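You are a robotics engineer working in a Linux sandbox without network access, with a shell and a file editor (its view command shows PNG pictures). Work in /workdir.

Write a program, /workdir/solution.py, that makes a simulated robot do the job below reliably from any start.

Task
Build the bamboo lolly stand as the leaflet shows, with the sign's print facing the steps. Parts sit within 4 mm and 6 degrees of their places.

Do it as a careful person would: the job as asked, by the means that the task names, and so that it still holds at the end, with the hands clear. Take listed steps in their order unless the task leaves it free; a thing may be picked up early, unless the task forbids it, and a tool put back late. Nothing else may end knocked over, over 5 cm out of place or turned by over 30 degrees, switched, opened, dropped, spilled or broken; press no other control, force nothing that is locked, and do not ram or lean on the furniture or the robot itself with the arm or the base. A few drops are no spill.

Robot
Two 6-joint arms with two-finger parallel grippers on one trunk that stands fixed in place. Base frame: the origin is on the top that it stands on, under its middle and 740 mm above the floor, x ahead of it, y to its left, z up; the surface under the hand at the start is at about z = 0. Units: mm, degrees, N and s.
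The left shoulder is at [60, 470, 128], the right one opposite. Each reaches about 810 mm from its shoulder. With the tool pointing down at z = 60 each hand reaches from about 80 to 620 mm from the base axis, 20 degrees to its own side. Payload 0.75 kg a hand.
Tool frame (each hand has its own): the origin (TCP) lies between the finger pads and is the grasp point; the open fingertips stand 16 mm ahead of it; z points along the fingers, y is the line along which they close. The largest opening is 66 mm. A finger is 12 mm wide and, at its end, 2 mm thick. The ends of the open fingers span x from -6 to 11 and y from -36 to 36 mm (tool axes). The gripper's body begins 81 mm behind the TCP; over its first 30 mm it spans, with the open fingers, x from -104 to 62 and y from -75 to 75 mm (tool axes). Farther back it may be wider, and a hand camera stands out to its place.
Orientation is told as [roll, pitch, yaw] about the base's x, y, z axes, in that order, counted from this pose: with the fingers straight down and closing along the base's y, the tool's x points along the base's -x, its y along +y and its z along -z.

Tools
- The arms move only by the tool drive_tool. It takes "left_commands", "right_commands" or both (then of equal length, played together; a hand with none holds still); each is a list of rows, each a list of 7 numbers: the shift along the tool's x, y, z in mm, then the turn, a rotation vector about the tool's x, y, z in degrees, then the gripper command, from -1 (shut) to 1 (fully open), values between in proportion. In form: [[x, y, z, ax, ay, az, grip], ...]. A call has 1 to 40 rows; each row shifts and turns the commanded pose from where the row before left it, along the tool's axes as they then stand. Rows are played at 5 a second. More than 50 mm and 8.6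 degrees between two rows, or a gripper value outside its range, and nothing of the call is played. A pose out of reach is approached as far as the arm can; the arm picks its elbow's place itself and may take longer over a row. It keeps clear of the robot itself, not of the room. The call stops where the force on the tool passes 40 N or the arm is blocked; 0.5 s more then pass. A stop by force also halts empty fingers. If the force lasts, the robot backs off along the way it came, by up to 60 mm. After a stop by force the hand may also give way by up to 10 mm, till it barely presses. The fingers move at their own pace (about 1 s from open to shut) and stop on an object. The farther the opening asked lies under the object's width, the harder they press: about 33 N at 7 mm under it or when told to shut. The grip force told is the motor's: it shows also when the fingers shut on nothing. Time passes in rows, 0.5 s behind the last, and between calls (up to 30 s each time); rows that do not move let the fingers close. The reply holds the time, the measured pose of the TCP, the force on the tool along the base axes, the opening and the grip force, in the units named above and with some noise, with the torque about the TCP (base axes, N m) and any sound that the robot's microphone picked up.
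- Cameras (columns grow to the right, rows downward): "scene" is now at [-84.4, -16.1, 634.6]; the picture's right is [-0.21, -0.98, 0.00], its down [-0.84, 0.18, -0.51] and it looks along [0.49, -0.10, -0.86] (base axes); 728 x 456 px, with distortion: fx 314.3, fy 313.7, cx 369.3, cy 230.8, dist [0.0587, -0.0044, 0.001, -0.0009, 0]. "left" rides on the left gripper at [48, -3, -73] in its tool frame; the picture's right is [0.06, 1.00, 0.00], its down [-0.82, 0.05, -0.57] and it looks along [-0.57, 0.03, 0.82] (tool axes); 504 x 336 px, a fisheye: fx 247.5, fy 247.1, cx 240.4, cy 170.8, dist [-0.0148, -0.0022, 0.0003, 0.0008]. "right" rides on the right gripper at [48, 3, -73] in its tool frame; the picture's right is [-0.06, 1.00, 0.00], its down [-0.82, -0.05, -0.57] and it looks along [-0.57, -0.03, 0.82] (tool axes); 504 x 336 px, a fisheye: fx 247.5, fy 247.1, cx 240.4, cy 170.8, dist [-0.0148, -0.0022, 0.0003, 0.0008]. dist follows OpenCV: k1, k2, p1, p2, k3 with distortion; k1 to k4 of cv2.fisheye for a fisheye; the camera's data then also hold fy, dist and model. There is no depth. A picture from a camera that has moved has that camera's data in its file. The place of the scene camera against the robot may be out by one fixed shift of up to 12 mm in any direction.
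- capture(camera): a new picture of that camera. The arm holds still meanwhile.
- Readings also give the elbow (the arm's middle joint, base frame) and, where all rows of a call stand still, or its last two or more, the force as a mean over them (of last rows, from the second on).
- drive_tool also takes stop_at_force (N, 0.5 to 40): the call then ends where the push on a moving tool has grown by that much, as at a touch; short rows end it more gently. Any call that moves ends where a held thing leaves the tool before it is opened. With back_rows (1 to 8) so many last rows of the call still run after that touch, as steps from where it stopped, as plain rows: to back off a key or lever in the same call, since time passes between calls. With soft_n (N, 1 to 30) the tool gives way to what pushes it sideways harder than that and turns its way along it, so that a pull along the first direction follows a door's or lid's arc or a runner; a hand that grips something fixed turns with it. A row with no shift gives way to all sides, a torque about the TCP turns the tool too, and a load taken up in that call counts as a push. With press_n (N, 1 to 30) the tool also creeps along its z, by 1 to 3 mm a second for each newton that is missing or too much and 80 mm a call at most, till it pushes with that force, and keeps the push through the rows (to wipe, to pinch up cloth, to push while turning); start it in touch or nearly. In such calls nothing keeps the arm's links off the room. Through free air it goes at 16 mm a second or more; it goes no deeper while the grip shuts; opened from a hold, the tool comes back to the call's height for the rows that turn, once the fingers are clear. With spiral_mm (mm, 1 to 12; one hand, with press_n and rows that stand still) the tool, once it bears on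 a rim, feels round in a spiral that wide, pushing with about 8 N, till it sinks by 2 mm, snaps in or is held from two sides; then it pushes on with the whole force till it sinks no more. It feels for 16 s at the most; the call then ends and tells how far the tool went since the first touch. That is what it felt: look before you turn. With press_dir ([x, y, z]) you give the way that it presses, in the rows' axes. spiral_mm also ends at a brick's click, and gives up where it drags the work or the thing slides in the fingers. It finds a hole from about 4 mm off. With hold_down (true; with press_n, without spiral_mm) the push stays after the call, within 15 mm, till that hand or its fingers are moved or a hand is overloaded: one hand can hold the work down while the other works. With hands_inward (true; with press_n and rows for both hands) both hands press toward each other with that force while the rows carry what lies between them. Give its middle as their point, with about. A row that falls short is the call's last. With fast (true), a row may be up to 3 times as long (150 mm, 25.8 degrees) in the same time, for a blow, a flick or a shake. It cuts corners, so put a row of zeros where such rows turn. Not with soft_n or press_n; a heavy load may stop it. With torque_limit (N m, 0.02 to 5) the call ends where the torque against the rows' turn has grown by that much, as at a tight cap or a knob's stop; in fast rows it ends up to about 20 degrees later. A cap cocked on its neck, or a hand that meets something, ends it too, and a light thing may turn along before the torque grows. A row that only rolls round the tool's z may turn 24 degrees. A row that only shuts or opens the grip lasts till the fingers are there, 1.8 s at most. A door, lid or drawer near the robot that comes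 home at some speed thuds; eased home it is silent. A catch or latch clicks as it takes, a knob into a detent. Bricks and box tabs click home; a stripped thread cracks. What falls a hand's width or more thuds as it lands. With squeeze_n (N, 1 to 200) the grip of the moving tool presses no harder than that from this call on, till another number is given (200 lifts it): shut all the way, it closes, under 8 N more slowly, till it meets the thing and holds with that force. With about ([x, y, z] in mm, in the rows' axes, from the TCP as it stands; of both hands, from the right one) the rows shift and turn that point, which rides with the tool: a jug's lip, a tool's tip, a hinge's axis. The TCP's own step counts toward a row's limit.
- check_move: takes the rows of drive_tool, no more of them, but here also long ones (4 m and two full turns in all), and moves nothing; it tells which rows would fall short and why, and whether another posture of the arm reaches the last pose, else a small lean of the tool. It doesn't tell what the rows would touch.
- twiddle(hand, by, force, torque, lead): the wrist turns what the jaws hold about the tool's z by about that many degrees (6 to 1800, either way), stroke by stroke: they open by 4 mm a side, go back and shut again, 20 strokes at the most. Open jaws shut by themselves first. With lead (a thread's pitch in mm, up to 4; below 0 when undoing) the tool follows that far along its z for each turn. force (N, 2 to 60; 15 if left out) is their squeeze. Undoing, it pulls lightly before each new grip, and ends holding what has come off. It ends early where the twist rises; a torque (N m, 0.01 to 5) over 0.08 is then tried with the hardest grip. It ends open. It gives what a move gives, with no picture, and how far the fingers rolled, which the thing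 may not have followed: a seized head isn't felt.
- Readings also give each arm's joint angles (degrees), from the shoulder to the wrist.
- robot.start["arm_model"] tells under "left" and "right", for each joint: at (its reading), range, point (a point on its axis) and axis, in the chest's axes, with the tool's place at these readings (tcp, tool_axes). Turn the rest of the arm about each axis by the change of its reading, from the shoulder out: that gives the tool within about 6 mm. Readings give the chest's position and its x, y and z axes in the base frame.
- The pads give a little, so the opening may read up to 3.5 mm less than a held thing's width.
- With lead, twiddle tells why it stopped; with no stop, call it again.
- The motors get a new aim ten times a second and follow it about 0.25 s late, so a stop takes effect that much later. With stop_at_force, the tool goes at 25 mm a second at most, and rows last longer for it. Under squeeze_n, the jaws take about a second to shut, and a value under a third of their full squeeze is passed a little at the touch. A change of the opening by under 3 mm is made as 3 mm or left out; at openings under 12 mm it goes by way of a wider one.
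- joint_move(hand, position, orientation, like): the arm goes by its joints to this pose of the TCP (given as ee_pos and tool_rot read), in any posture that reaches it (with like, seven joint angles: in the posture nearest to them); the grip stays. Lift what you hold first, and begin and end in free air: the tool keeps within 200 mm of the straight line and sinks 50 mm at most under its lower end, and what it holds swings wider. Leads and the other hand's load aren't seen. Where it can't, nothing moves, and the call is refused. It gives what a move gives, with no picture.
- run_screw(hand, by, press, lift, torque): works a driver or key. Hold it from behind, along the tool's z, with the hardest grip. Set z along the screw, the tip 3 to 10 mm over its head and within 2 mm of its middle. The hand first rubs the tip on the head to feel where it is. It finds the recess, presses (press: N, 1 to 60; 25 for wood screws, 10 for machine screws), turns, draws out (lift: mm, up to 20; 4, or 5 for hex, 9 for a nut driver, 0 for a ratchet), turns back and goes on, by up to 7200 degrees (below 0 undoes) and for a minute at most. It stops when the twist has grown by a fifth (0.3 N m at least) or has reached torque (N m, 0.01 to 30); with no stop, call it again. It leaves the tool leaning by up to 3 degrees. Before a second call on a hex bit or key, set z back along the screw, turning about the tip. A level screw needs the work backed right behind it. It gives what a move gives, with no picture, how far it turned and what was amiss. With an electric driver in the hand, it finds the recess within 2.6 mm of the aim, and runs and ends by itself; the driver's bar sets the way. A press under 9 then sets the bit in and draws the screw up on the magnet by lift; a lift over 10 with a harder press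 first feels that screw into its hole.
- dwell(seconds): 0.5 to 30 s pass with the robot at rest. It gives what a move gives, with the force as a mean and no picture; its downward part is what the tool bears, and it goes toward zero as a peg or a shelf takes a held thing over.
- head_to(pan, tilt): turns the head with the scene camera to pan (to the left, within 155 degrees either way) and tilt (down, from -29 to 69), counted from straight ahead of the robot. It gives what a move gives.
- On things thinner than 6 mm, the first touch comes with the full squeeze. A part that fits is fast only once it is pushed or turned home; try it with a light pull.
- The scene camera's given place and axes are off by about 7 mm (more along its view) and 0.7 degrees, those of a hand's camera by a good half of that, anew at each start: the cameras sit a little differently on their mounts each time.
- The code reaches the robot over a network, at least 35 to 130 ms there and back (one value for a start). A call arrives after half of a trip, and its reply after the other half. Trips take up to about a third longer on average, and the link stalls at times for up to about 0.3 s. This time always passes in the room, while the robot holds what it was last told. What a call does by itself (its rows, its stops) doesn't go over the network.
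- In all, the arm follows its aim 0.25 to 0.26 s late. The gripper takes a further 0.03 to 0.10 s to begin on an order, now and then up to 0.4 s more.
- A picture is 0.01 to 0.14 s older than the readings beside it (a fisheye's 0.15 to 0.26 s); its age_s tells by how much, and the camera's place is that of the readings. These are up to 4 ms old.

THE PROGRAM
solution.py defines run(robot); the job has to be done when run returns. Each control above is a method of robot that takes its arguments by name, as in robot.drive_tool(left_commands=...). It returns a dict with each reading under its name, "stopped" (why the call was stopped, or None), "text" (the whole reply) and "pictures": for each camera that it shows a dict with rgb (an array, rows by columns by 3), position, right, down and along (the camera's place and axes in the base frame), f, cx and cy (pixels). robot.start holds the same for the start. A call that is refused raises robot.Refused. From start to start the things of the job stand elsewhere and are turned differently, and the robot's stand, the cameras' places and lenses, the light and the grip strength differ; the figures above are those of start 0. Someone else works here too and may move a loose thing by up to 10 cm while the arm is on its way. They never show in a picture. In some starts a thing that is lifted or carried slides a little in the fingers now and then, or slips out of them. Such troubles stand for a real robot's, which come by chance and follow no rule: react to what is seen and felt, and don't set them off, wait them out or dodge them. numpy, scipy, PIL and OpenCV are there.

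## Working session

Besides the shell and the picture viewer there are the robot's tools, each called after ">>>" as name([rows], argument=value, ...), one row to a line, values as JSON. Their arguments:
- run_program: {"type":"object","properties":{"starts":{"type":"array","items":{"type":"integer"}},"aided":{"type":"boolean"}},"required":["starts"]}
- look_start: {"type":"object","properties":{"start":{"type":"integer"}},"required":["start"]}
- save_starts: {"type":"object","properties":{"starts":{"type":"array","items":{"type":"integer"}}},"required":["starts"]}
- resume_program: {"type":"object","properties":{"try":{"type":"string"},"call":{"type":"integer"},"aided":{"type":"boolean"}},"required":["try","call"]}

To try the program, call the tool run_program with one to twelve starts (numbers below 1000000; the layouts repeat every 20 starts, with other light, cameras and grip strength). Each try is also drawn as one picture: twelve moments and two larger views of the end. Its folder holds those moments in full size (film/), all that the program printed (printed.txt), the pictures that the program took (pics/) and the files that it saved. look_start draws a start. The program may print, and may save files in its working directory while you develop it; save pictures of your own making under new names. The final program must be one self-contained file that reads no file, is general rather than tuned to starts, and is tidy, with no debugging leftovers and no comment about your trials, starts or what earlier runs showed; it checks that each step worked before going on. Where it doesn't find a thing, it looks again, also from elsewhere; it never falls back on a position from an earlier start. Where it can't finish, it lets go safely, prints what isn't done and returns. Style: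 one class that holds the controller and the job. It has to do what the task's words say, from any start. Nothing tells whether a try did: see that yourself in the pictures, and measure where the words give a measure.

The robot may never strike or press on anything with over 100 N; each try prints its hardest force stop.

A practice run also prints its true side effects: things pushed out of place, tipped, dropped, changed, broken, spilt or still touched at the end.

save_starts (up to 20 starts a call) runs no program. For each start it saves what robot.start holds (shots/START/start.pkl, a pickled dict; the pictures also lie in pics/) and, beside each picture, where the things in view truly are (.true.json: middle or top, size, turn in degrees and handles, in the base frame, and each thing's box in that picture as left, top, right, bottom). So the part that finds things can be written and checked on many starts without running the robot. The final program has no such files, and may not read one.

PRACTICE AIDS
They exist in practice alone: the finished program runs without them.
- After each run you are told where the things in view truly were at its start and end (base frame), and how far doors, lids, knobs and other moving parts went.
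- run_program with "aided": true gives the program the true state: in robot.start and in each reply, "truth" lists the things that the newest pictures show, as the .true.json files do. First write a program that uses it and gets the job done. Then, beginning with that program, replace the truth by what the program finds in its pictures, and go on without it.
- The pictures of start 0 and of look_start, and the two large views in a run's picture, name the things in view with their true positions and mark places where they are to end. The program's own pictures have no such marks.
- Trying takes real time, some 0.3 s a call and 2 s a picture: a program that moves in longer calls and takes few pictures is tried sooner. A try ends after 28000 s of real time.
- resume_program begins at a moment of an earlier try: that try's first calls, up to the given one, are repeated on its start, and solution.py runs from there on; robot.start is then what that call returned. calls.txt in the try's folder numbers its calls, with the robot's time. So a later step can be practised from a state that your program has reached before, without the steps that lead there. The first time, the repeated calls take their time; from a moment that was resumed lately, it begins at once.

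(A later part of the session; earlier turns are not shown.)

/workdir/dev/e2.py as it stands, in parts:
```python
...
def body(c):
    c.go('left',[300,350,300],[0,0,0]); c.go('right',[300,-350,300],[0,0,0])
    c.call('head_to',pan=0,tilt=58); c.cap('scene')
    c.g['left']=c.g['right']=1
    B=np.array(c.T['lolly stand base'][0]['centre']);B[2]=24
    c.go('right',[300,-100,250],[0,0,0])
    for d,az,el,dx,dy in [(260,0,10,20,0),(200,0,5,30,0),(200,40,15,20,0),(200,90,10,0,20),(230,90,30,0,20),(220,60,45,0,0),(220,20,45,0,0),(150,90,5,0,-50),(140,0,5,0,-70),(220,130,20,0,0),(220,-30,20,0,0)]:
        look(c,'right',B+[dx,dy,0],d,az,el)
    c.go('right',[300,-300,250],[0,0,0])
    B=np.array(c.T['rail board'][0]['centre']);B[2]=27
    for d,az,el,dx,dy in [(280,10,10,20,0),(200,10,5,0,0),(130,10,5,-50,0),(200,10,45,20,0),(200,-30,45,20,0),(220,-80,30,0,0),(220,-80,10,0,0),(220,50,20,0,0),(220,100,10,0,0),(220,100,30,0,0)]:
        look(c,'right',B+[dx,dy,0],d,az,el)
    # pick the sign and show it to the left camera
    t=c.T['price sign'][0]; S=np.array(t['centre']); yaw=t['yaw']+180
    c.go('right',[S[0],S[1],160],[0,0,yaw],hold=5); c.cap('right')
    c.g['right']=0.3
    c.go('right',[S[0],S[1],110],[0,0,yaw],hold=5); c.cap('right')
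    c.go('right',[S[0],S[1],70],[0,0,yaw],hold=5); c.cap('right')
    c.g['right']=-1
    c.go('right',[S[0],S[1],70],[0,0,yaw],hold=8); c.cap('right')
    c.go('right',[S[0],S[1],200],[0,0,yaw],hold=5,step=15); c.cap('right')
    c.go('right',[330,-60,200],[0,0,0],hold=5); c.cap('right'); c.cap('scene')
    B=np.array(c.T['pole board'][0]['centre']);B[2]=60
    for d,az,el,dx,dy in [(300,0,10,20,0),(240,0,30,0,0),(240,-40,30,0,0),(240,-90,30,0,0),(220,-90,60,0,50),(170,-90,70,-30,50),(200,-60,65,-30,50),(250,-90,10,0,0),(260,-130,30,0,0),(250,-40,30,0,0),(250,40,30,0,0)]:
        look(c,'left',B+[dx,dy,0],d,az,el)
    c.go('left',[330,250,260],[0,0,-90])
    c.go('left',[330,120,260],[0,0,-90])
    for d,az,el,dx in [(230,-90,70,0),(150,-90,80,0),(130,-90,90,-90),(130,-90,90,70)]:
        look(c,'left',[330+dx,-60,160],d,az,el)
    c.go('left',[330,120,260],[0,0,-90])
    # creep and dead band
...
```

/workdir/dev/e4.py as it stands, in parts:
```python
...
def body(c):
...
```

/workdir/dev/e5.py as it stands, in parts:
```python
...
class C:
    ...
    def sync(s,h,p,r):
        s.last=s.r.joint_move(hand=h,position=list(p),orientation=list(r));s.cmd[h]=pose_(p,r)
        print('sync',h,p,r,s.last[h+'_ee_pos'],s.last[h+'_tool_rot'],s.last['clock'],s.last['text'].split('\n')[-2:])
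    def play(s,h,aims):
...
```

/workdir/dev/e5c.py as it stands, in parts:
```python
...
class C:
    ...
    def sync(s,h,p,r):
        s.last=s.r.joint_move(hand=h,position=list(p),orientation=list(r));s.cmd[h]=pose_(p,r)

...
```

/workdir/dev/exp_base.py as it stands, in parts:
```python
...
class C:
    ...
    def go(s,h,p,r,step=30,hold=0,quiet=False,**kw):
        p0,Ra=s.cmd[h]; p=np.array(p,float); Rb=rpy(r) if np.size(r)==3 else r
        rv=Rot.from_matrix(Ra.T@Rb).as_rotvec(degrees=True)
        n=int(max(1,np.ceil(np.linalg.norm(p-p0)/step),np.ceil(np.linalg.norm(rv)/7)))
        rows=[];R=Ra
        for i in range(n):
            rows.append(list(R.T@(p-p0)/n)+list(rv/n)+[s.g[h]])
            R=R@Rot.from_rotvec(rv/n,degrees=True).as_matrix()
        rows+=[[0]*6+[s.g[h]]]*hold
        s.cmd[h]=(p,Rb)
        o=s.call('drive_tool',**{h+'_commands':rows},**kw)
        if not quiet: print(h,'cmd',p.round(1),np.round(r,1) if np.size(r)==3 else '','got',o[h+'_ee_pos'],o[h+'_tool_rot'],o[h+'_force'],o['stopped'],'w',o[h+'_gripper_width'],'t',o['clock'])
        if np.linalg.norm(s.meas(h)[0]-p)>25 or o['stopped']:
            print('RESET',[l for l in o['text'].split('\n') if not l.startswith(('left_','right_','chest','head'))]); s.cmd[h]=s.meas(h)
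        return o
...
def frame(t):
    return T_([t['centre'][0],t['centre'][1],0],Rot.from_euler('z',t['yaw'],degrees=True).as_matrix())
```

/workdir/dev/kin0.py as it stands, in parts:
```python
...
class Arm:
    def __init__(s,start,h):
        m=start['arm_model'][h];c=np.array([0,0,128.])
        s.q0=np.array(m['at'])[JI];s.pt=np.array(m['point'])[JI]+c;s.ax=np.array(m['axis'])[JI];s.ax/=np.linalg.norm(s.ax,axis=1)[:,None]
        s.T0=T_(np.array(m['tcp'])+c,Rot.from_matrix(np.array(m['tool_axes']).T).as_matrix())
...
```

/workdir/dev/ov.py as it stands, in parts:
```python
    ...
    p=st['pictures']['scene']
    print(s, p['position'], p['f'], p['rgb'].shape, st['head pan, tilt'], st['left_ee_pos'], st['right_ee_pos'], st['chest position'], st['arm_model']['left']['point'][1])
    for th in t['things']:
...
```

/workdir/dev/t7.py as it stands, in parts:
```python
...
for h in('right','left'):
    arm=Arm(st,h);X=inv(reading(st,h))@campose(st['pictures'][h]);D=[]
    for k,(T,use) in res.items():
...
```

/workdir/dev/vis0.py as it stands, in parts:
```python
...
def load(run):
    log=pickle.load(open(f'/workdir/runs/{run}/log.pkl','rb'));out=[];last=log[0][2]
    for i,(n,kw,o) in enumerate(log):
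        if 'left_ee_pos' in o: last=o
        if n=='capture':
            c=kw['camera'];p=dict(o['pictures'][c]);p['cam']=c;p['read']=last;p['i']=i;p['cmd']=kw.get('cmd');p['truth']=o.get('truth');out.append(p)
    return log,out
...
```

View /workdir/dev/m1.png

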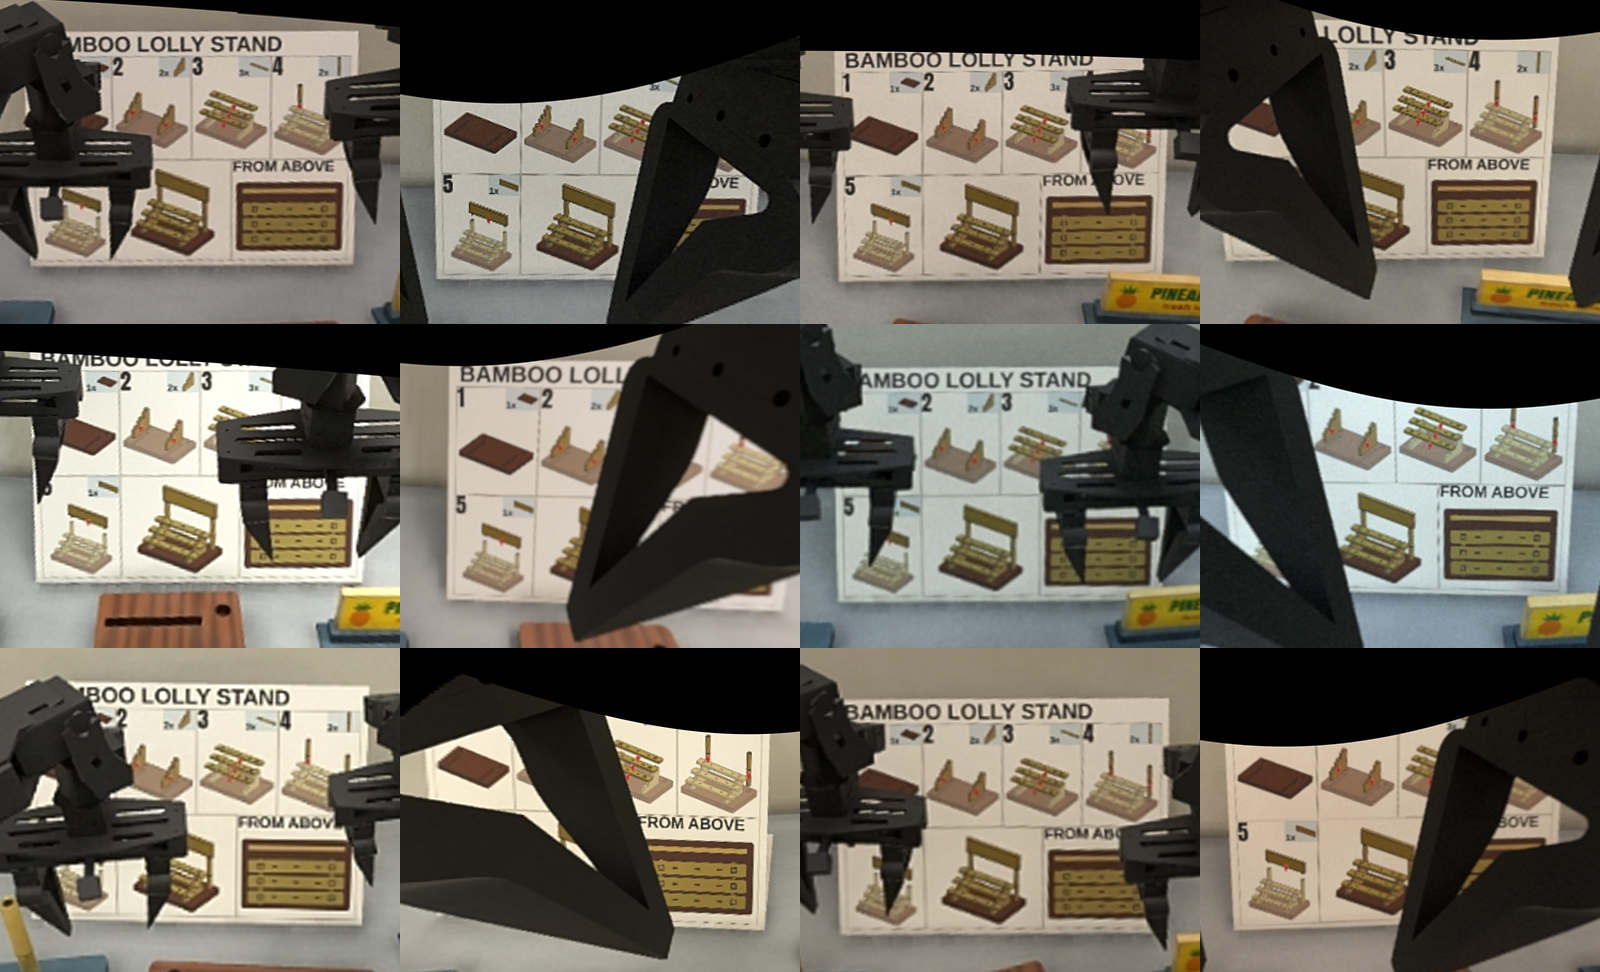

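```bash
mkdir -p /workdir/src && cd /workdir/src && cat > a_head.py <<'E'
"""Builds the bamboo lolly stand: sides, rails, poles and sign go onto the base in the leaflet's order.

Models of the things are fitted to the edges in the pictures of all three cameras. One Kalman filter
holds the places of the things and the errors of the arms and the cameras. Each part is picked up,
passed to the other hand if need be, and put in while the free hand watches.

Lengths are in mm, angles in radians, poses are 4 x 4 matrices.
"""
from types import SimpleNamespace as Record

import cv2
import numpy as np
from scipy.linalg import block_diag
from scipy.ndimage import gaussian_filter1d
from scipy.spatial.transform import Rotation

DEG = np.pi / 180
X, Y, Z = range(3)

# Materials. The first five have a colour: log(r / g), log(b / g) and log brightness, against the table's.
TABLE, WOOD, BLUE, CANE, DARK, HOLE, ROBOT, PAPER, ROOM = range(9)
COLOUR = np.array([[0, 0, 0], [.45, -.22, -.55], [-.33, .1, -.6], [.17, -.7, -.1], [.03, -.05, -1.6]])
COLOUR_SPREAD = np.array([[.05, .06, .35], [.16, .12, .45], [.12, .1, .5], [.09, .3, .5], [.07, .09, .4]])

# The stand.
BASE_TOP = 24
SIDE_X, SIDE_Y, SIDE_FLOOR = 85, -18.4, 8
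STEP_LENGTH, STEP_HEIGHTS, TENON = 37.63, (40, 65, 90), 13.5
POLE_X, POLE_Y, POLE_FLOOR, POLE_LENGTH = 100, 64, 6, 150
PEG = 13


def shift(x=0., y=0., z=0.):
    pose = np.eye(4)
    pose[:3, 3] = x, y, z
    return pose


def turn(axis, angle):
    pose = np.eye(4)
    i, j = (axis + 1) % 3, (axis + 2) % 3
    pose[i, i] = pose[j, j] = np.cos(angle)
    pose[j, i] = np.sin(angle)
    pose[i, j] = -pose[j, i]
    return pose


def inverse(pose):
    back = np.eye(4)
    back[:3, :3] = pose[:3, :3].T
    back[:3, 3] = -pose[:3, 3] @ pose[:3, :3]
    return back


def motion(vector):
    """The pose of a shift followed by a rotation vector."""
    pose = shift(*vector[:3])
    pose[:3, :3] = cv2.Rodrigues(np.array(vector[3:], float))[0]
    return pose


def vector_of(pose):
    return np.r_[pose[:3, 3], Rotation.from_matrix(pose[:3, :3]).as_rotvec()]


def carry(pose, points):
    return points @ pose[:3, :3].T + pose[:3, 3]


def adjoint(pose):
    """Turns a small motion in the pose's own axes into one about the world's origin."""
    x, y, z = pose[:3, 3]
    result = np.zeros((6, 6))
    result[:3, :3] = result[3:, 3:] = pose[:3, :3]
    result[:3, 3:] = np.array([[0, -z, y], [z, 0, -x], [-y, x, 0]]) @ pose[:3, :3]
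    return result


def unit(vectors):
    return vectors / (np.linalg.norm(vectors, axis=-1, keepdims=True) + 1e-12)


def spread(across, up, tilt, yaw):
    """Standard deviations of a pose, from mm and degrees."""
    return np.array([across, across, up, tilt * DEG, tilt * DEG, yaw * DEG])


def rectangle(x0, x1, y0, y1, radius=0):
    corners = np.array([[x1 - radius, y1 - radius], [x0 + radius, y1 - radius],
                        [x0 + radius, y0 + radius], [x1 - radius, y0 + radius]], float)
    if not radius:
        return corners
    angles = (90 * np.arange(4)[:, None] + np.linspace(0, 90, 4)) * DEG
    return (corners[:, None] + radius * np.dstack([np.cos(angles), np.sin(angles)])).reshape(-1, 2)


def oblong(x, y, length, width, radius=0):
    return rectangle(x - length / 2, x + length / 2, y - width / 2, y + width / 2, radius)


def circle(x, y, radius, count=20):
    angles = np.arange(count) * 2 * np.pi / count
    return np.c_[x + radius * np.cos(angles), y + radius * np.sin(angles)]


def prism(material, foot, z0, z1, head=None, pose=np.eye(4)):
    """A convex solid between two outlines. Each edge has its two ends and the normals of its two faces."""
    head = foot if head is None else head
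    count = len(foot)
    low = carry(pose, np.c_[foot, np.full(count, z0)])
    high = carry(pose, np.c_[head, np.full(count, z1)])
    up = np.tile(pose[:3, 2], (count, 1))
    sides = unit(np.cross(np.roll(low, -1, 0) - low, high - low))
    normals = np.vstack([sides, up[:1], -up[:1]])
    planes = np.c_[normals, (normals * np.vstack([low, high[:1], low[:1]])).sum(1)]
    edges = [np.stack([high, np.roll(high, -1, 0), sides, up], 1)]
    if material != HOLE:
        edges += [np.stack([low, np.roll(low, -1, 0), sides, -up], 1),
                  np.stack([low, high, sides, np.roll(sides, 1, 0)], 1)]
    corners = np.vstack([low, high])
    middle = (corners.min(0) + corners.max(0)) / 2
    solid = Record(material=material, planes=planes, edges=np.concatenate(edges), corners=corners,
                   middle=middle, radius=np.linalg.norm(corners - middle, axis=1).max())
    (x0, y0), (x1, y1) = foot.min(0), foot.max(0)
    solid.hull = solid if count == 4 else prism(material, rectangle(x0, x1, y0, y1), z0, z1, pose=pose)
    return solid


def opening(outline, z, pose=np.eye(4)):
    """A hole, as the dark patch that it makes in a face."""
    return prism(HOLE, outline, z - 1, z + .02, pose=pose)


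def shape(*solids):
    """Solids that move as one, with the planes and points that serve to keep clear of them."""
    hulls = [solid.hull for solid in solids if solid.material != HOLE]
    points = np.vstack([np.linspace(a, b, int(np.linalg.norm(b - a) / 9) + 2)
                        for hull in hulls for a, b in hull.edges[:, :2]])
    points = np.unique(points.round(1), axis=0)
    middle = (points.min(0) + points.max(0)) / 2
    return Record(solids=solids, edges=np.concatenate([solid.edges for solid in solids]),
                  planes=np.stack([hull.planes for hull in hulls]), points=points,
                  middle=middle, radius=np.linalg.norm(points - middle, axis=1).max())


def side_solids():
    for step, height in enumerate(STEP_HEIGHTS):
        y = (step - 1) * STEP_LENGTH
        tenon = oblong(0, y, 11.7, 11.7)
        yield prism(CANE, oblong(0, y, 11.7, STEP_LENGTH), 0, height - .2)
        yield prism(CANE, tenon, height - .3, height + 9.4)
        yield prism(CANE, tenon, height + 9.4, height + TENON - .2, oblong(0, y, 7, 7))


def rail_solids():
    yield prism(CANE, oblong(0, 0, 230, 32, 5), 0, 8.6)
    for face in np.eye(4), shift(z=8.6) @ turn(X, np.pi):
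        yield from (opening(oblong(x, 0, 13.2, 13.2), 8.6, face) for x in (-SIDE_X, SIDE_X))
        yield from (opening(oblong(x, 0, 11.3, 3.1), 8.6, face) for x in (-52, 0, 52))


def box(material, x0, x1, y0, y1, z0, z1):
    return prism(material, rectangle(x0, x1, y0, y1), z0, z1)


LEAFLET_FACE = turn(X, 62 * DEG)
SHAPES = {
    'base': shape(prism(WOOD, oblong(0, 0, 260, 170, 8), 0, BASE_TOP),
                  *[opening(oblong(s * SIDE_X, SIDE_Y, 12.9, 114.15), BASE_TOP) for s in (-1, 1)],
                  *[opening(circle(s * POLE_X, POLE_Y, 9.55), BASE_TOP) for s in (-1, 1)]),
    'pole board': shape(prism(BLUE, oblong(0, 0, 250, 220, 8), 0, 16)),
    'rail board': shape(box(BLUE, -130, 130, -115, 115, 0, 6.5), box(BLUE, -118.5, 118.5, 82.7, 108.2, 6, 24),
                        *[box(BLUE, x - 5, x + 5, -110, 59.3, 6, 18) for x in (-60, 60)]),
    'leaflet': shape(prism(PAPER, rectangle(-210, 210, 0, 300), -60, 0, pose=LEAFLET_FACE)),
    'side': shape(*side_solids()),
    'rail': shape(*rail_solids()),
    'pole': shape(prism(CANE, circle(0, 0, 8.9), 0, POLE_LENGTH - .3), opening(circle(0, 0, 5.2, 12), POLE_LENGTH - .3)),
    'sign': shape(box(CANE, -115, 115, -5.8, 5.8, 0, 59),
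                  *[prism(CANE, circle(x, 0, 4, 12), -PEG, 0) for x in (-POLE_X, POLE_X)]),
    'fingertip': shape(prism(DARK, rectangle(-12, 18, 0, 20), -25, 16, rectangle(-4, 6, 0, 2.5))),
    'finger': shape(prism(ROBOT, rectangle(-24, 36, 0, 42), -81, -25, rectangle(-13, 20, 0, 22))),
    'gripper': shape(box(ROBOT, -30, 45, -75, 75, -111, -81), box(ROBOT, 32, 64, -14, 14, -100, -62),
                     box(ROBOT, -106, -30, -26, 26, -150, -81), box(ROBOT, -40, 40, -36, 36, -215, -111)),
    'forearm': shape(box(ROBOT, -30, 325, -36, 36, -36, 36)),
    'upper arm': shape(box(ROBOT, -40, 90, -48, 48, 0, 330)),
    'arm foot': shape(prism(ROBOT, circle(0, 0, 105, 8), -128, -95), box(ROBOT, -62, 62, -62, 62, -95, 30)),
    'post': shape(prism(ROBOT, rectangle(-45, 45, -45, 45), 0, 600, rectangle(-150, -40, -45, 45))),
}

# Where the parts wait on their boards.
KIT = [('side', 'pole board', shift(x, -35.1, 5)) for x in (50, -50)] + \
      [('rail', 'rail board', shift(0, y, 18)) for y in (-88, -26, 36)] + \
      [('pole', 'pole board', shift(x, 72, 5)) for x in (50, -50)] + \
      [('sign', 'rail board', shift(0, 95.5, 24))]


def project(lens, points):
    """Pixels of points in a camera's axes."""
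    x, y, z = np.moveaxis(points, -1, 0)
    k = lens['dist']
    if lens['model'] == 'fisheye':
        radius = np.hypot(x, y) + 1e-9
        angle = np.arctan2(radius, z)
        a2 = np.minimum(angle ** 2, 2.5)
        scale = angle * (1 + a2 * (k[0] + a2 * (k[1] + a2 * (k[2] + a2 * k[3])))) / radius
        u, v = x * scale, y * scale
    else:
        x, y = x / np.maximum(z, 1), y / np.maximum(z, 1)
        r2 = np.minimum(x * x + y * y, 4)
        scale = 1 + r2 * (k[0] + r2 * (k[1] + r2 * k[4]))
        u = x * scale + 2 * k[2] * x * y + k[3] * (r2 + 2 * x * x)
        v = y * scale + k[2] * (r2 + 2 * y * y) + 2 * k[3] * x * y
    return np.stack([lens['f'] * u + lens['cx'], lens['fy'] * v + lens['cy']], -1)


def sight_lines(lens, pixels):
    """Unit directions of pixels in a camera's axes."""
    flat = (pixels - [lens['cx'], lens['cy']]) / [lens['f'], lens['fy']]
    k = lens['dist']
    if lens['model'] != 'fisheye':
        flat = cv2.undistortPoints(flat[:, None], np.eye(3), np.array(k, float))[:, 0]
        return unit(np.c_[flat, np.ones(len(flat))])
    angle = seen = np.linalg.norm(flat, axis=1)
    for _ in range(4):
        a2 = np.minimum(angle ** 2, 2.5)
        angle = seen / (1 + a2 * (k[0] + a2 * (k[1] + a2 * (k[2] + a2 * k[3]))))
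    return np.c_[unit(flat) * np.sin(angle)[:, None], np.cos(angle)]


def sample(image, pixels):
    """Values of an image of up to four channels at a two-dimensional array of pixels."""
    return cv2.remap(image, pixels.astype(np.float32), None, cv2.INTER_LINEAR)


def cast(bodies, camera, lines):
    """What sight lines meet first: distance, material, normal and the number of the body."""
    slope = lines @ camera[2, :3]
    distance = np.where(slope < -.01, -camera[2, 3] / np.minimum(slope, -.01), 1e5)
    ground = carry(camera, lines * distance[:, None])
    material = np.where((abs(ground[:, X] - 300) < 350) & (abs(ground[:, Y]) < 620), TABLE, ROOM)
    normal = np.tile([0, 0, 1.], (len(lines), 1))
    number = np.full(len(lines), -1)

    def passing(ball, origin, directions):
        offset = ball.middle - origin
        room = offset @ offset - ball.radius ** 2
        return np.flatnonzero(directions @ offset > (np.sqrt(room) if room > 0 else -np.inf))

    for index, (kind, pose) in enumerate(bodies):
        local = inverse(pose) @ camera
        origin, directions = local[:3, 3], lines @ local[:3, :3].T
        near = passing(SHAPES[kind], origin, directions)
        for solid in SHAPES[kind].solids if len(near) else ():
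            rays = near[passing(solid, origin, directions[near])]
            rate = directions[rays] @ solid.planes[:, :3].T + 1e-12
            meets = (solid.planes[:, 3] - solid.planes[:, :3] @ origin) / rate
            entries = np.where(rate < 0, meets, -1e9)
            entry = entries.max(1)
            hit = (entry < np.where(rate > 0, meets, 1e9).min(1)) & (entry > 0) & (entry < distance[rays])
            rays = rays[hit]
            distance[rays], material[rays], number[rays] = entry[hit], solid.material, index
            normal[rays] = solid.planes[entries[hit].argmax(1), :3] @ pose[:3, :3].T
    return distance, material, normal, number


def clearance(movers, obstacles, enough):
    """The least gap between two lists of (kind, pose), as far as it is less than enough."""
    least = enough
    for kind, pose in movers:
        middle = carry(pose, SHAPES[kind].middle)
        for other_kind, other_pose in obstacles:
            one, other = SHAPES[kind], SHAPES[other_kind]
            if np.linalg.norm(middle - carry(other_pose, other.middle)) > one.radius + other.radius + least:
                continue
            relative = inverse(other_pose) @ pose
            for points, target in (carry(relative, one.points), other), (carry(inverse(relative), other.points), one):
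                gaps = (target.planes[..., :3] @ points.T - target.planes[..., 3:]).max(1)
                least = min(least, gaps.min())
    return least


def only(record, keep):
    """The chosen rows of a record of arrays."""
    return Record(**{name: rows[keep] for name, rows in vars(record).items()})


E
cat > b_state.py <<'E'
class StandBuilder:
    """The controller and the job."""

    def __init__(self, robot):
        self.robot = robot
        self.random = np.random.default_rng(0)
        self.error = np.zeros(0)
        self.covariance = np.zeros((0, 0))
        self.head = self.add_frame(None, np.eye(4), spread(9, 10, .8, .8))
        self.arms = [self.add_arm(name) for name in ('left', 'right')]
        self.things = []
        self.note(robot.start)

    # ---- What is known: a tree of frames, each with six errors in one Kalman filter ----

    def add_frame(self, parent, local, deviations, **more):
        count = len(self.error)
        self.error = np.r_[self.error, np.zeros(6)]
        self.covariance = block_diag(self.covariance, np.diag(np.square(deviations)))
        return Record(parent=parent, local=local, rows=slice(count, count + 6), **more)

    def add_arm(self, name):
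        start = self.robot.start
        model = start['arm_model'][name]
        _, shoulder, _, elbow, _, wrist, _ = np.array(model['point'])
        arm = Record(name=name, shoulder=shoulder + start['chest position'], upper=np.linalg.norm(elbow - shoulder),
                     fore=np.linalg.norm(wrist - elbow), hand=np.linalg.norm(model['tcp'] - wrist),
                     limits=np.delete(model['range'], 2, 0) * DEG, joints=None, aim=None, grip=1.,
                     bias=np.zeros(6), part=None)
        arm.mount = self.add_frame(None, shift(*arm.shoulder), spread(1.5, 1.5, .1, .1))
        arm.links = self.add_frame(arm.mount, None, np.array([1.5, 1.2, 1.2, 2.5, 2.5, 2.5]) * DEG, arm=arm)
        arm.tool = self.add_frame(arm.links, np.eye(4), PLAY)
        eye = inverse(self.read_pose(start, name)) @ self.camera_pose(start['pictures'][name])
        arm.eye = self.add_frame(arm.tool, eye, spread(3, 6, .5, .5))
        return arm

    def add_thing(self, kind, parent, local, deviations):
        thing = self.add_frame(parent, local, deviations, kind=kind, lost=False)
        self.things.append(thing)
        return thing

    def locate(self, frame):
        """The pose of a frame, and how it moves with the filter's errors."""
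        if frame is None:
            return np.eye(4), np.zeros((6, len(self.error)))
        pose, jacobian = self.locate(frame.parent)
        if frame.local is None:
            tool, axes, pivots, _ = self.forward(frame.arm, frame.arm.joints + self.error[frame.rows])
            jacobian[:, frame.rows] = adjoint(pose) @ np.c_[np.cross(pivots, axes), axes].T
            return pose @ tool, jacobian
        pose = pose @ self.local(frame)
        jacobian[:, frame.rows] = adjoint(pose)
        return pose, jacobian

    def local(self, frame):
        return frame.local @ motion(self.error[frame.rows])

    def pose(self, frame):
        return self.locate(frame)[0]

    def loosen(self, frame, deviations, keep=1.):
        """Adds doubt to a frame, and keeps only a share of what was learnt about it."""
        rows = frame.rows
        self.error[rows] *= keep
        self.covariance[rows] *= keep
        self.covariance[:, rows] *= keep
        self.covariance[rows, rows] += np.diag(np.square(deviations))

    def put(self, thing, parent, local, deviations):
        """Starts a thing afresh at a pose in a parent's axes."""
        thing.parent, thing.local, thing.lost = parent, local, False
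        self.loosen(thing, deviations, keep=0)

    def attach(self, thing, parent):
        """Lets a thing move with another parent from now on."""
        pose, jacobian = self.locate(thing)
        parent_pose, parent_jacobian = self.locate(parent)
        change = np.eye(len(self.error))
        change[thing.rows] = adjoint(inverse(pose)) @ (jacobian - parent_jacobian)
        self.covariance = change @ self.covariance @ change.T
        self.error[thing.rows] = 0
        thing.parent, thing.local = parent, inverse(parent_pose) @ pose

    # ---- Kinematics ----

    @staticmethod
    def read_pose(reply, name):
        pose = shift(*reply[name + '_ee_pos'])
        pose[:3, :3] = Rotation.from_euler('xyz', reply[name + '_tool_rot'], degrees=True).as_matrix()
        return pose @ turn(Y, np.pi)

    @staticmethod
    def camera_pose(picture):
        pose = shift(*picture['position'])
        pose[:3, :3] = Rotation.from_matrix(np.c_[picture['right'], picture['down'], picture['along']]).as_matrix()
        return pose

    @staticmethod
    def forward(arm, joints):
        """Seen from the shoulder: the tool, the joints' axes and pivots, and the two long links."""
        waist = turn(Z, joints[0])
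        upper = waist @ turn(Y, joints[1])
        elbow = upper @ shift(arm.upper * np.sin(CRANK), 0, arm.upper * np.cos(CRANK))
        fore = elbow @ turn(Y, joints[2] - np.pi / 2) @ turn(X, joints[3])
        wrist = fore @ shift(arm.fore) @ turn(Y, joints[4])
        tool = wrist @ shift(arm.hand) @ turn(X, joints[5]) @ turn(Y, np.pi / 2)
        links = (waist, Z), (upper, Y), (elbow, Y), (fore, X), (wrist, Y), (wrist, X)
        return (tool, np.array([link[:3, axis] for link, axis in links]),
                np.array([link[:3, 3] for link, _ in links]), (upper, fore))

    @staticmethod
    def backward(arm, tool):
        """The joints for a tool pose seen from the shoulder; out of reach, those of the stretched arm."""
        wrist = tool[:3, 3] - arm.hand * tool[:3, Z]
        reach = np.linalg.norm(wrist)
        rise, waist = np.arcsin(wrist[Z] / reach), np.arctan2(wrist[Y], wrist[X])
        at_shoulder, at_wrist = (np.arccos(np.clip((a * a + reach * reach - b * b) / (2 * a * reach), -1, 1))
                                 for a, b in ((arm.upper, arm.fore), (arm.fore, arm.upper)))
        shoulder, dip = np.pi / 2 - rise - at_shoulder - CRANK, at_wrist - rise
        hand = turn(Y, -dip) @ turn(Z, -waist) @ tool @ turn(Y, -np.pi / 2)
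        return np.array([waist, shoulder, dip - shoulder + np.pi / 2, np.arctan2(hand[1, 0], -hand[2, 0]),
                         np.arccos(np.clip(hand[0, 0], -1, 1)), np.arctan2(hand[0, 1], hand[0, 2])])

    def joints_for(self, arm, tool):
        """The joint readings at which the tool truly has this pose."""
        wanted = inverse(self.local(arm.mount)) @ tool @ inverse(self.local(arm.tool))
        return self.backward(arm, wanted) - self.error[arm.links.rows]

    def arm_bodies(self, arm, joints=None, width=None):
        """The arm as a list of (kind, pose), from the fingertips to the upper arm."""
        joints = arm.joints if joints is None else joints
        tool, _, _, links = self.forward(arm, joints + self.error[arm.links.rows])
        mount = self.local(arm.mount)
        hand = self.hand_bodies(mount @ tool @ self.local(arm.tool), arm.width if width is None else width)
        return hand + [('forearm', mount @ links[1]), ('upper arm', mount @ links[0])]

    @staticmethod
    def hand_bodies(tool, width):
        jaws = [tool @ np.diag([1, side, 1, 1.]) @ shift(y=width / 2) for side in (1, -1)]
        return [(kind, jaw) for kind in ('fingertip', 'finger') for jaw in jaws] + [('gripper', tool)]

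    def thing_bodies(self, without=()):
        fixed = [('post', np.eye(4))] + [('arm foot', shift(*arm.shoulder)) for arm in self.arms]
        return [(thing.kind, self.pose(thing)) for thing in self.present(without)] + fixed

    def present(self, without=()):
        return [thing for thing in self.things if not thing.lost and all(thing is not other for other in without)]

    def note(self, reply):
        """Takes in the readings of a reply. The small play of a hand is learnt anew as the hand moves."""
        for arm in self.arms:
            joints = self.backward(arm, shift(*-arm.shoulder) @ self.read_pose(reply, arm.name))
            if arm.joints is not None:
                keep = np.exp(-abs(joints - arm.joints).sum() / (50 * DEG) - .02)
                self.loosen(arm.tool, PLAY * np.sqrt(1 - keep ** 2), keep)
            arm.joints, arm.width = joints, reply[arm.name + '_gripper_width']
        return reply

E
cat > c_vision.py <<'E'
    # ---- Vision ----

    def all_bodies(self):
        return self.thing_bodies() + [body for arm in self.arms for body in self.arm_bodies(arm)]

    def develop(self, picture, arm=None):
        """A picture with its white balance undone, and the chance of each material at each pixel."""
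        if arm is None:
            self.head.local = self.camera_pose(picture)
        view = Record(lens=picture, arm=arm, frame=arm.eye if arm else self.head,
                      image=cv2.GaussianBlur(picture['rgb'].astype(np.float32), (0, 0), .7))
        red, green, blue = np.moveaxis(view.image + 4, -1, 0)
        tones = np.log(np.dstack([red / green, blue / green, (red + green + blue) / 3]))
        pixels = np.mgrid[5:red.shape[1]:8, 5:red.shape[0]:8].reshape(2, -1).T
        material = cast(self.all_bodies(), self.pose(view.frame), sight_lines(picture, pixels))[1]
        seen = tones[pixels[:, 1], pixels[:, 0]]
        usable = (material <= BLUE) & (seen[:, 2] > np.log(45))
        if usable.sum() < 30:
            usable, material = seen[:, 2] >= np.median(seen[:, 2]), np.full_like(material, TABLE)
        offsets = seen[usable] - COLOUR[material[usable]]
        white = np.median(offsets, 0)
        for width in .15, .08, .05, .05:
            weights = np.exp(-.5 * (((offsets - white) / [width, width, 6 * width]) ** 2).sum(1)) + 1e-9
            weights *= np.where(material[usable] == TABLE, 3, 1)
            white = weights @ offsets / weights.sum()
        view.tones = tones - white.astype(np.float32)
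        odds = np.dstack([np.exp(-.5 * (((view.tones - colour) / deviation) ** 2).sum(-1)) / deviation.prod()
                          for colour, deviation in zip(COLOUR.astype(np.float32), COLOUR_SPREAD.astype(np.float32))])
        view.chances = np.ascontiguousarray(odds[..., WOOD:] / (odds.sum(-1, keepdims=True) + .3))
        return view

    def outline(self, view, things):
        """Points on those edges of the things that should show clearly, with their normals in the picture.

        A normal points out of the thing or, at the rim of a hole and at a crease, to the brighter side.
        """
        bodies, camera, lens = self.all_bodies(), self.pose(view.frame), view.lens
        located = [(thing.kind, self.pose(thing), np.eye(4)) for thing in things if hasattr(thing, 'kind')]
        owners = list(range(len(located)))
        for number, thing in enumerate(things):
            if not hasattr(thing, 'kind'):
                located += [(kind, self.pose(thing), jaw) for kind, jaw in self.hand_bodies(np.eye(4), view.arm.width)[:2]]
                owners += [number, number]
        found = []
        for owner, (kind, pose, offset) in zip(owners, located):
            local, edges = inverse(camera) @ pose @ offset, SHAPES[kind].edges
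            facing = (edges[:, 2:] * (inverse(local)[:3, 3] - edges[:, :1])).sum(-1) > 0
            sharp = (edges[:, 2] * edges[:, 3]).sum(1) < .5
            edges = edges[(facing[:, 0] != facing[:, 1]) | (facing.all(1) & sharp)]
            track = project(lens, carry(local, np.linspace(edges[:, 0], edges[:, 1], 3)))
            counts = np.clip(np.linalg.norm(np.diff(track, axis=0), axis=2).sum(0) / 4 + .7, 0, 80).astype(int)
            shares = (np.arange(counts.sum()) - np.repeat(counts.cumsum() - counts, counts) + .5) / np.repeat(counts, counts)
            starts, ends = np.repeat(edges[:, 0], counts, 0), np.repeat(edges[:, 1], counts, 0)
            points = starts + (ends - starts) * shares[:, None]
            found.append((np.full(len(points), owner), carry(offset, points), carry(local, points),
                          carry(local, points + .05 * unit(ends - starts))))
        owner, point, seen, ahead = map(np.concatenate, zip(*found))
        pixel = project(lens, seen)
        marks = Record(owner=owner, point=point, seen=seen, pixel=pixel,
                       normal=unit(project(lens, ahead) - pixel)[:, ::-1] * [-1, 1])
        size = np.array(view.image.shape[1::-1])
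        marks = only(marks, (pixel > 4).all(1) & (pixel < size - 5).all(1) & (seen[:, Z] > 10))
        if not len(marks.owner):
            return marks
        beside = [sight_lines(lens, marks.pixel + step * marks.normal) for step in (-2.4, -.4, .4, 2.4)]
        distance, material, normal, _ = cast(bodies, camera, np.vstack([unit(marks.seen)] + beside))
        distance, material, rise = (rows.reshape(5, -1) for rows in (distance, material, normal[:, Z]))
        depth = np.linalg.norm(marks.seen, axis=1)
        crease, rim = material[2] == material[3], (material[2:4] == HOLE).any(0)
        even = (material[1] == material[2]) & (material[3] == material[4]) & (material[1:] != ROBOT).all(0)
        shaded = (abs(rise[2] - rise[3]) > .6) & (abs(rise[1] - rise[2]) < .3) & (abs(rise[3] - rise[4]) < .3)
        shaded &= np.isin(material[2], (WOOD, BLUE, CANE))
        own = np.array([SHAPES[getattr(thing, 'kind', 'fingertip')].solids[0].material for thing in things])[marks.owner]
        flip = np.where(crease, rise[2] > rise[3], np.where(rim, material[3] == HOLE, material[3] == own))
        marks.normal[flip] *= -1
        marks.material, marks.darker = own, crease | rim
        shows = (material[2:4] == own).any(0) & (distance[0] > depth - .6)
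        return only(marks, shows & even & (shaded | ~crease))

    @staticmethod
    def profiles(view, marks, reach):
        """Along each mark's normal, in half pixels: how well an edge of the right sort lies there, and the slope."""
        steps = np.arange(-2 * reach - 5, 2 * reach + 6) / 2
        pixels = marks.pixel[:, None] + steps[:, None] * marks.normal[:, None]
        colours = sample(view.image, pixels)
        chance = sample(view.chances, pixels)[np.arange(len(pixels)), :, marks.material - WOOD]
        slope = np.linalg.norm(colours[:, 6:-4] - colours[:, 4:-6], axis=2)
        inside, outside = colours[:, :-10].sum(2), colours[:, 10:].sum(2)
        darkening = np.clip((outside - inside) / (outside + inside + 24) / .1, 0, 1) * chance[:, 10:] ** .5
        parting = np.maximum(chance[:, :-10] - chance[:, 10:], 0) ** .5
        return np.where(marks.darker[:, None], darkening, parting) * slope / (slope + 3), slope

    def linearise(self, view, things, marks):
        """Where the marks now fall, and how they move along their normals with each thing and with the errors."""
        camera, camera_jacobian = self.locate(view.frame)
        located = [self.locate(thing) for thing in things]
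        poses = np.array([pose for pose, _ in located])[marks.owner]
        world = np.einsum('nij,nj->ni', poses[:, :3, :3], marks.point) + poses[:, :3, 3]
        seen = carry(inverse(camera), world)
        pixel = project(view.lens, seen)
        gradient = ((project(view.lens, seen + .01 * np.eye(3)[:, None]) - pixel) * marks.normal).sum(2).T / .01
        gradient = gradient @ camera[:3, :3].T
        screws = np.c_[gradient, np.cross(world, gradient)]
        rates = np.zeros((len(world), len(self.error)))
        for number, (_, jacobian) in enumerate(located):
            rates[marks.owner == number] = screws[marks.owner == number] @ (jacobian - camera_jacobian)
        return pixel, screws, rates

    def align(self, view, things, prior):
        """Searches along the most doubtful ways in which the picture may differ from what is expected."""
        values, axes = np.linalg.eigh(self.covariance)
        root = axes * np.sqrt(np.maximum(values, 0))
        for share in 1, .5, .2:
            marks = self.outline(view, things)
            if len(marks.owner) < 15:
                return
            weights = np.bincount(marks.owner)[marks.owner] ** -.5
            rates = self.linearise(view, things, marks)[2] @ root * share
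            doubt = np.linalg.norm(rates, axis=1)
            if np.percentile(doubt, 97) < 1.3:
                return
            modes = np.linalg.eigh(rates.T @ (rates * weights[:, None] ** 2))[1][:, -8:]
            reach = int(min(3 * doubt.max() + 4, 60))
            fits = self.profiles(view, marks, reach)[0]
            moves, rows = 2 * rates @ modes, np.arange(len(fits))
            mean, scatter = np.zeros(8), np.eye(8)
            for blur in np.geomspace(max(reach / 5, 2), 1.2, 7):
                soft = gaussian_filter1d(fits, 2 * blur, axis=1, mode='constant') * (1 + blur / 2)
                tries = np.vstack([mean, self.random.multivariate_normal(mean, scatter, 500)])
                columns = np.clip(tries @ moves.T + 2 * reach + .5, 0, 4 * reach).astype(int)
                scores = soft[rows, columns] @ weights / weights.sum() - .003 * (tries ** 2).sum(1)
                best = tries[np.argsort(-scores)[:30]]
                mean, scatter = best[:10].mean(0), 1.2 * np.cov(best.T) + .002 * np.eye(8)
            self.error = self.error + root @ modes @ mean * share

    def refine(self, view, things, prior):
        """Draws the marks onto the nearest fitting edges. Gives the marks and the information gained."""
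        for reach in 5, 3, 2:
            marks = self.outline(view, things)
            if len(marks.owner) < 8:
                return None, 0 * self.covariance
            fits, slope = self.profiles(view, marks, reach)
            steps = np.arange(1 - 2 * reach, 2 * reach) / 2
            before, middle, after = slope[:, :-2], slope[:, 1:-1], slope[:, 2:]
            fits = fits[:, 1:-1] * ((middle >= before) & (middle > after))
            best = np.arange(len(fits)), (fits * middle ** .3 * np.exp(-.8 * (steps / reach) ** 2)).argmax(1)
            fine = (after - before)[best] / np.maximum(2 * middle - before - after, 1e-3)[best] / 4
            marks.fit = np.where(fits[best] > .25, fits[best], 0)
            marks.edge = marks.pixel + (steps[best[1]] + np.clip(fine, -.3, .3))[:, None] * marks.normal
            for round_ in range(3):
                pixel, marks.screws, rates = self.linearise(view, things, marks)
                marks.miss = ((pixel - marks.edge) * marks.normal).sum(1)
                marks.noise = np.hypot(.3, .15 * np.linalg.norm(marks.screws[:, :3], axis=1))
                weights = marks.fit / (1 + (marks.miss / np.maximum(1.5 * marks.noise, reach / (2 + round_))) ** 2) ** 2
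                weights *= np.minimum(1, 30 / np.bincount(marks.owner)[marks.owner]) / marks.noise ** 2
                information = rates.T @ (rates * weights[:, None])
                pull = information @ (self.error - prior) - rates.T @ (weights * marks.miss)
                self.error = prior + self.covariance @ np.linalg.solve(
                    np.eye(len(prior)) + information @ self.covariance, pull)
        return marks, information

    def judge(self, things, marks):
        """For each thing the share of its marks that met an edge, or None if too little of it shows."""
        shares = []
        for number in range(len(things)):
            own = only(marks, marks.owner == number) if marks else None
            if own is None or len(own.owner) < 14:
                shares.append(None)
            else:
                shares.append(((own.fit > 0) & (abs(own.miss) < 2.5 * own.noise)).mean())
        return shares

    def absorb(self, view, things=None):
        """Corrects the filter by a picture. Things that don't fit are left out; gives the share that fits of each."""
        things = self.present() if things is None else list(things)
        if view.arm and view.arm.part is None:
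            things.append(view.arm.tool)
        prior, verdicts = self.error.copy(), {}
        while things:
            self.align(view, things, prior)
            marks, information = self.refine(view, things, prior)
            shares = self.judge(things, marks)
            verdicts.update({id(thing): share for thing, share in zip(things, shares)})
            view.marks = marks
            fitting = [thing for thing, share in zip(things, shares) if share is None or share > FITS]
            if len(fitting) == len(things):
                covariance = np.linalg.solve(np.eye(len(prior)) + self.covariance @ information, self.covariance)
                self.covariance = (covariance + covariance.T) / 2
                break
            things, self.error = fitting, prior.copy()
        return verdicts

E
python - <<'E'
s=open('/workdir/src/a_head.py').read()
s=s.replace('''def rectangle(''','''PLAY = spread(.7, .7, .2, .2)  # what no calibration explains of a hand's pose
CRANK = np.arctan2(59.55, 300)  # the elbow's offset from the upper arm
FITS = .45  # the share of its edges that a picture has to show of a thing


def rectangle(''',1)
open('/workdir/src/a_head.py','w').write(s)
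E
cat > /workdir/dev/dbg.py <<'E'
import glob,pickle,json,time,sys
import numpy as np,cv2
np.set_printoptions(precision=2,suppress=True,linewidth=200)
exec(''.join(open(f).read() for f in sorted(glob.glob('/workdir/src/*.py'))))
def grid(ims,cols):
    H=max(i.shape[0] for i in ims);W=max(i.shape[1] for i in ims)
    ims=[np.pad(i,((0,H-i.shape[0]),(0,W-i.shape[1]),(0,0))) for i in ims]
    while len(ims)%cols: ims.append(np.zeros_like(ims[0]))
    return np.vstack([np.hstack(ims[k:k+cols]) for k in range(0,len(ims),cols)])
def drawmarks(rgb,m,z=1.5,text=''):
    im=cv2.resize(rgb[:,:,::-1],None,fx=z,fy=z,interpolation=cv2.INTER_CUBIC)
    if m is not None:
      for k,u in enumerate(m.pixel):
        col=(255,255,0) if not hasattr(m,'fit') else (0,255,0) if m.fit[k]>0 and abs(m.miss[k])<2.5*m.noise[k] else (0,0,255) if m.fit[k]>0 else (255,0,255)
        cv2.circle(im,tuple(np.round((u+.5)*z-.5).astype(int)),1,col,-1)
    cv2.putText(im,text,(5,16),0,.5,(0,0,255),2)
    return im
def shot(n):
    st=pickle.load(open(f'/workdir/shots/{n}/start.pkl','rb'));tr={}
    for f in glob.glob(f'/workdir/shots/{n}/pics/*.true.json'):
        for t in json.load(open(f))['things']: tr[t['name']]=t
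    return st,tr
NAMES={'base':'lolly stand base','pole board':'pole board','rail board':'rail board','leaflet':'lolly stand leaflet'}
def truepose(tr,k):
    t=tr[NAMES[k]];T=shift(*t['centre'][:2])@turn(Z,t['yaw']*DEG)
    return T@shift(y=-96) if k=='leaflet' else T
def seeded(st,tr):
    b=StandBuilder(Record(start=st));C={k:b.add_thing(k,None,truepose(tr,k),spread(.5,0,0,.4)) for k in NAMES}
    for k,p,T in KIT: b.add_thing(k,C[p],T,spread(.5,.3,.3,.3))
    return b
def fmt(b,v): return ' '.join((t.kind[:1]+t.kind[5:6]+':'+('--' if v[id(t)] is None else '%2d'%(v[id(t)]*99))) for t in b.things if id(t) in v)+''.join(' F:%s'%(v[id(a.tool)] and round(v[id(a.tool)],2)) for a in b.arms if id(a.tool) in v)
E
cat > /workdir/dev/t12.py <<'E'
from dbg import *
ims=[]
for n in map(int,sys.argv[1:]):
    st,tr=shot(n);b=seeded(st,tr)
    for c,arm in(('scene',None),('left',b.arms[0]),('right',b.arms[1])):
        t=time.time();v=b.develop(st['pictures'][c],arm);t1=time.time();r=b.absorb(v,[x for x in b.things if x.kind!='leaflet'])
        print(n,c,'%.2f %.2f'%(t1-t,time.time()-t1),fmt(b,r));ims.append(drawmarks(v.lens['rgb'],v.marks,1.1 if arm else .9,f'{n}'))
cv2.imwrite('m1.png',grid(ims[:12],3))
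E
cd /workdir/dev && python t12.py 0 3 8 12
```

```text
0 scene 0.23 0.09 b:-- pb:-- rb:-- s:-- s:-- r:-- r:-- r:-- p:-- p:-- s:--
0 left 0.08 0.87 b:94 pb:97 rb:77 s:91 s:86 r:-- r:99 r:95 p:84 p:99 s:99 F:0.67
0 right 0.04 0.58 b:96 pb:90 rb:82 s:82 s:-- r:93 r:92 r:73 p:-- p:-- s:94 F:0.67
3 scene 0.17 0.27 b:-- pb:-- rb:-- s:-- s:-- r:-- r:-- r:-- p:-- p:-- s:--
3 left 0.08 0.78 b:98 pb:89 rb:61 s:91 s:91 r:66 r:95 r:90 p:61 p:75 s:-- F:0.64
3 right 0.04 0.88 b:98 pb:89 rb:79 s:20 s:-- r:98 r:99 r:93 p:93 p:-- s:97 F:0.52
8 scene 0.13 0.20 b:-- pb:-- rb:-- s:-- s:-- r:-- r:-- r:-- p:-- p:-- s:--
8 left 0.08 0.91 b:97 pb:96 rb:76 s:80 s:85 r:74 r:90 r:85 p:66 p:77 s:91 F:0.61
8 right 0.07 0.63 b:95 pb:90 rb:69 s:94 s:-- r:94 r:89 r:62 p:99 p:-- s:92 F:0.53
12 scene 0.13 0.13 b:-- pb:-- rb:-- s:-- s:-- r:-- r:-- r:-- p:-- p:-- s:--
12 left 0.04 0.30 b:98 pb:93 rb:72 s:95 s:86 r:-- r:99 r:91 p:79 p:80 s:99 F:0.55
12 right 0.04 0.57 b:99 pb:87 rb:77 s:-- s:-- r:99 r:99 r:66 p:-- p:-- s:99 F:0.66
```

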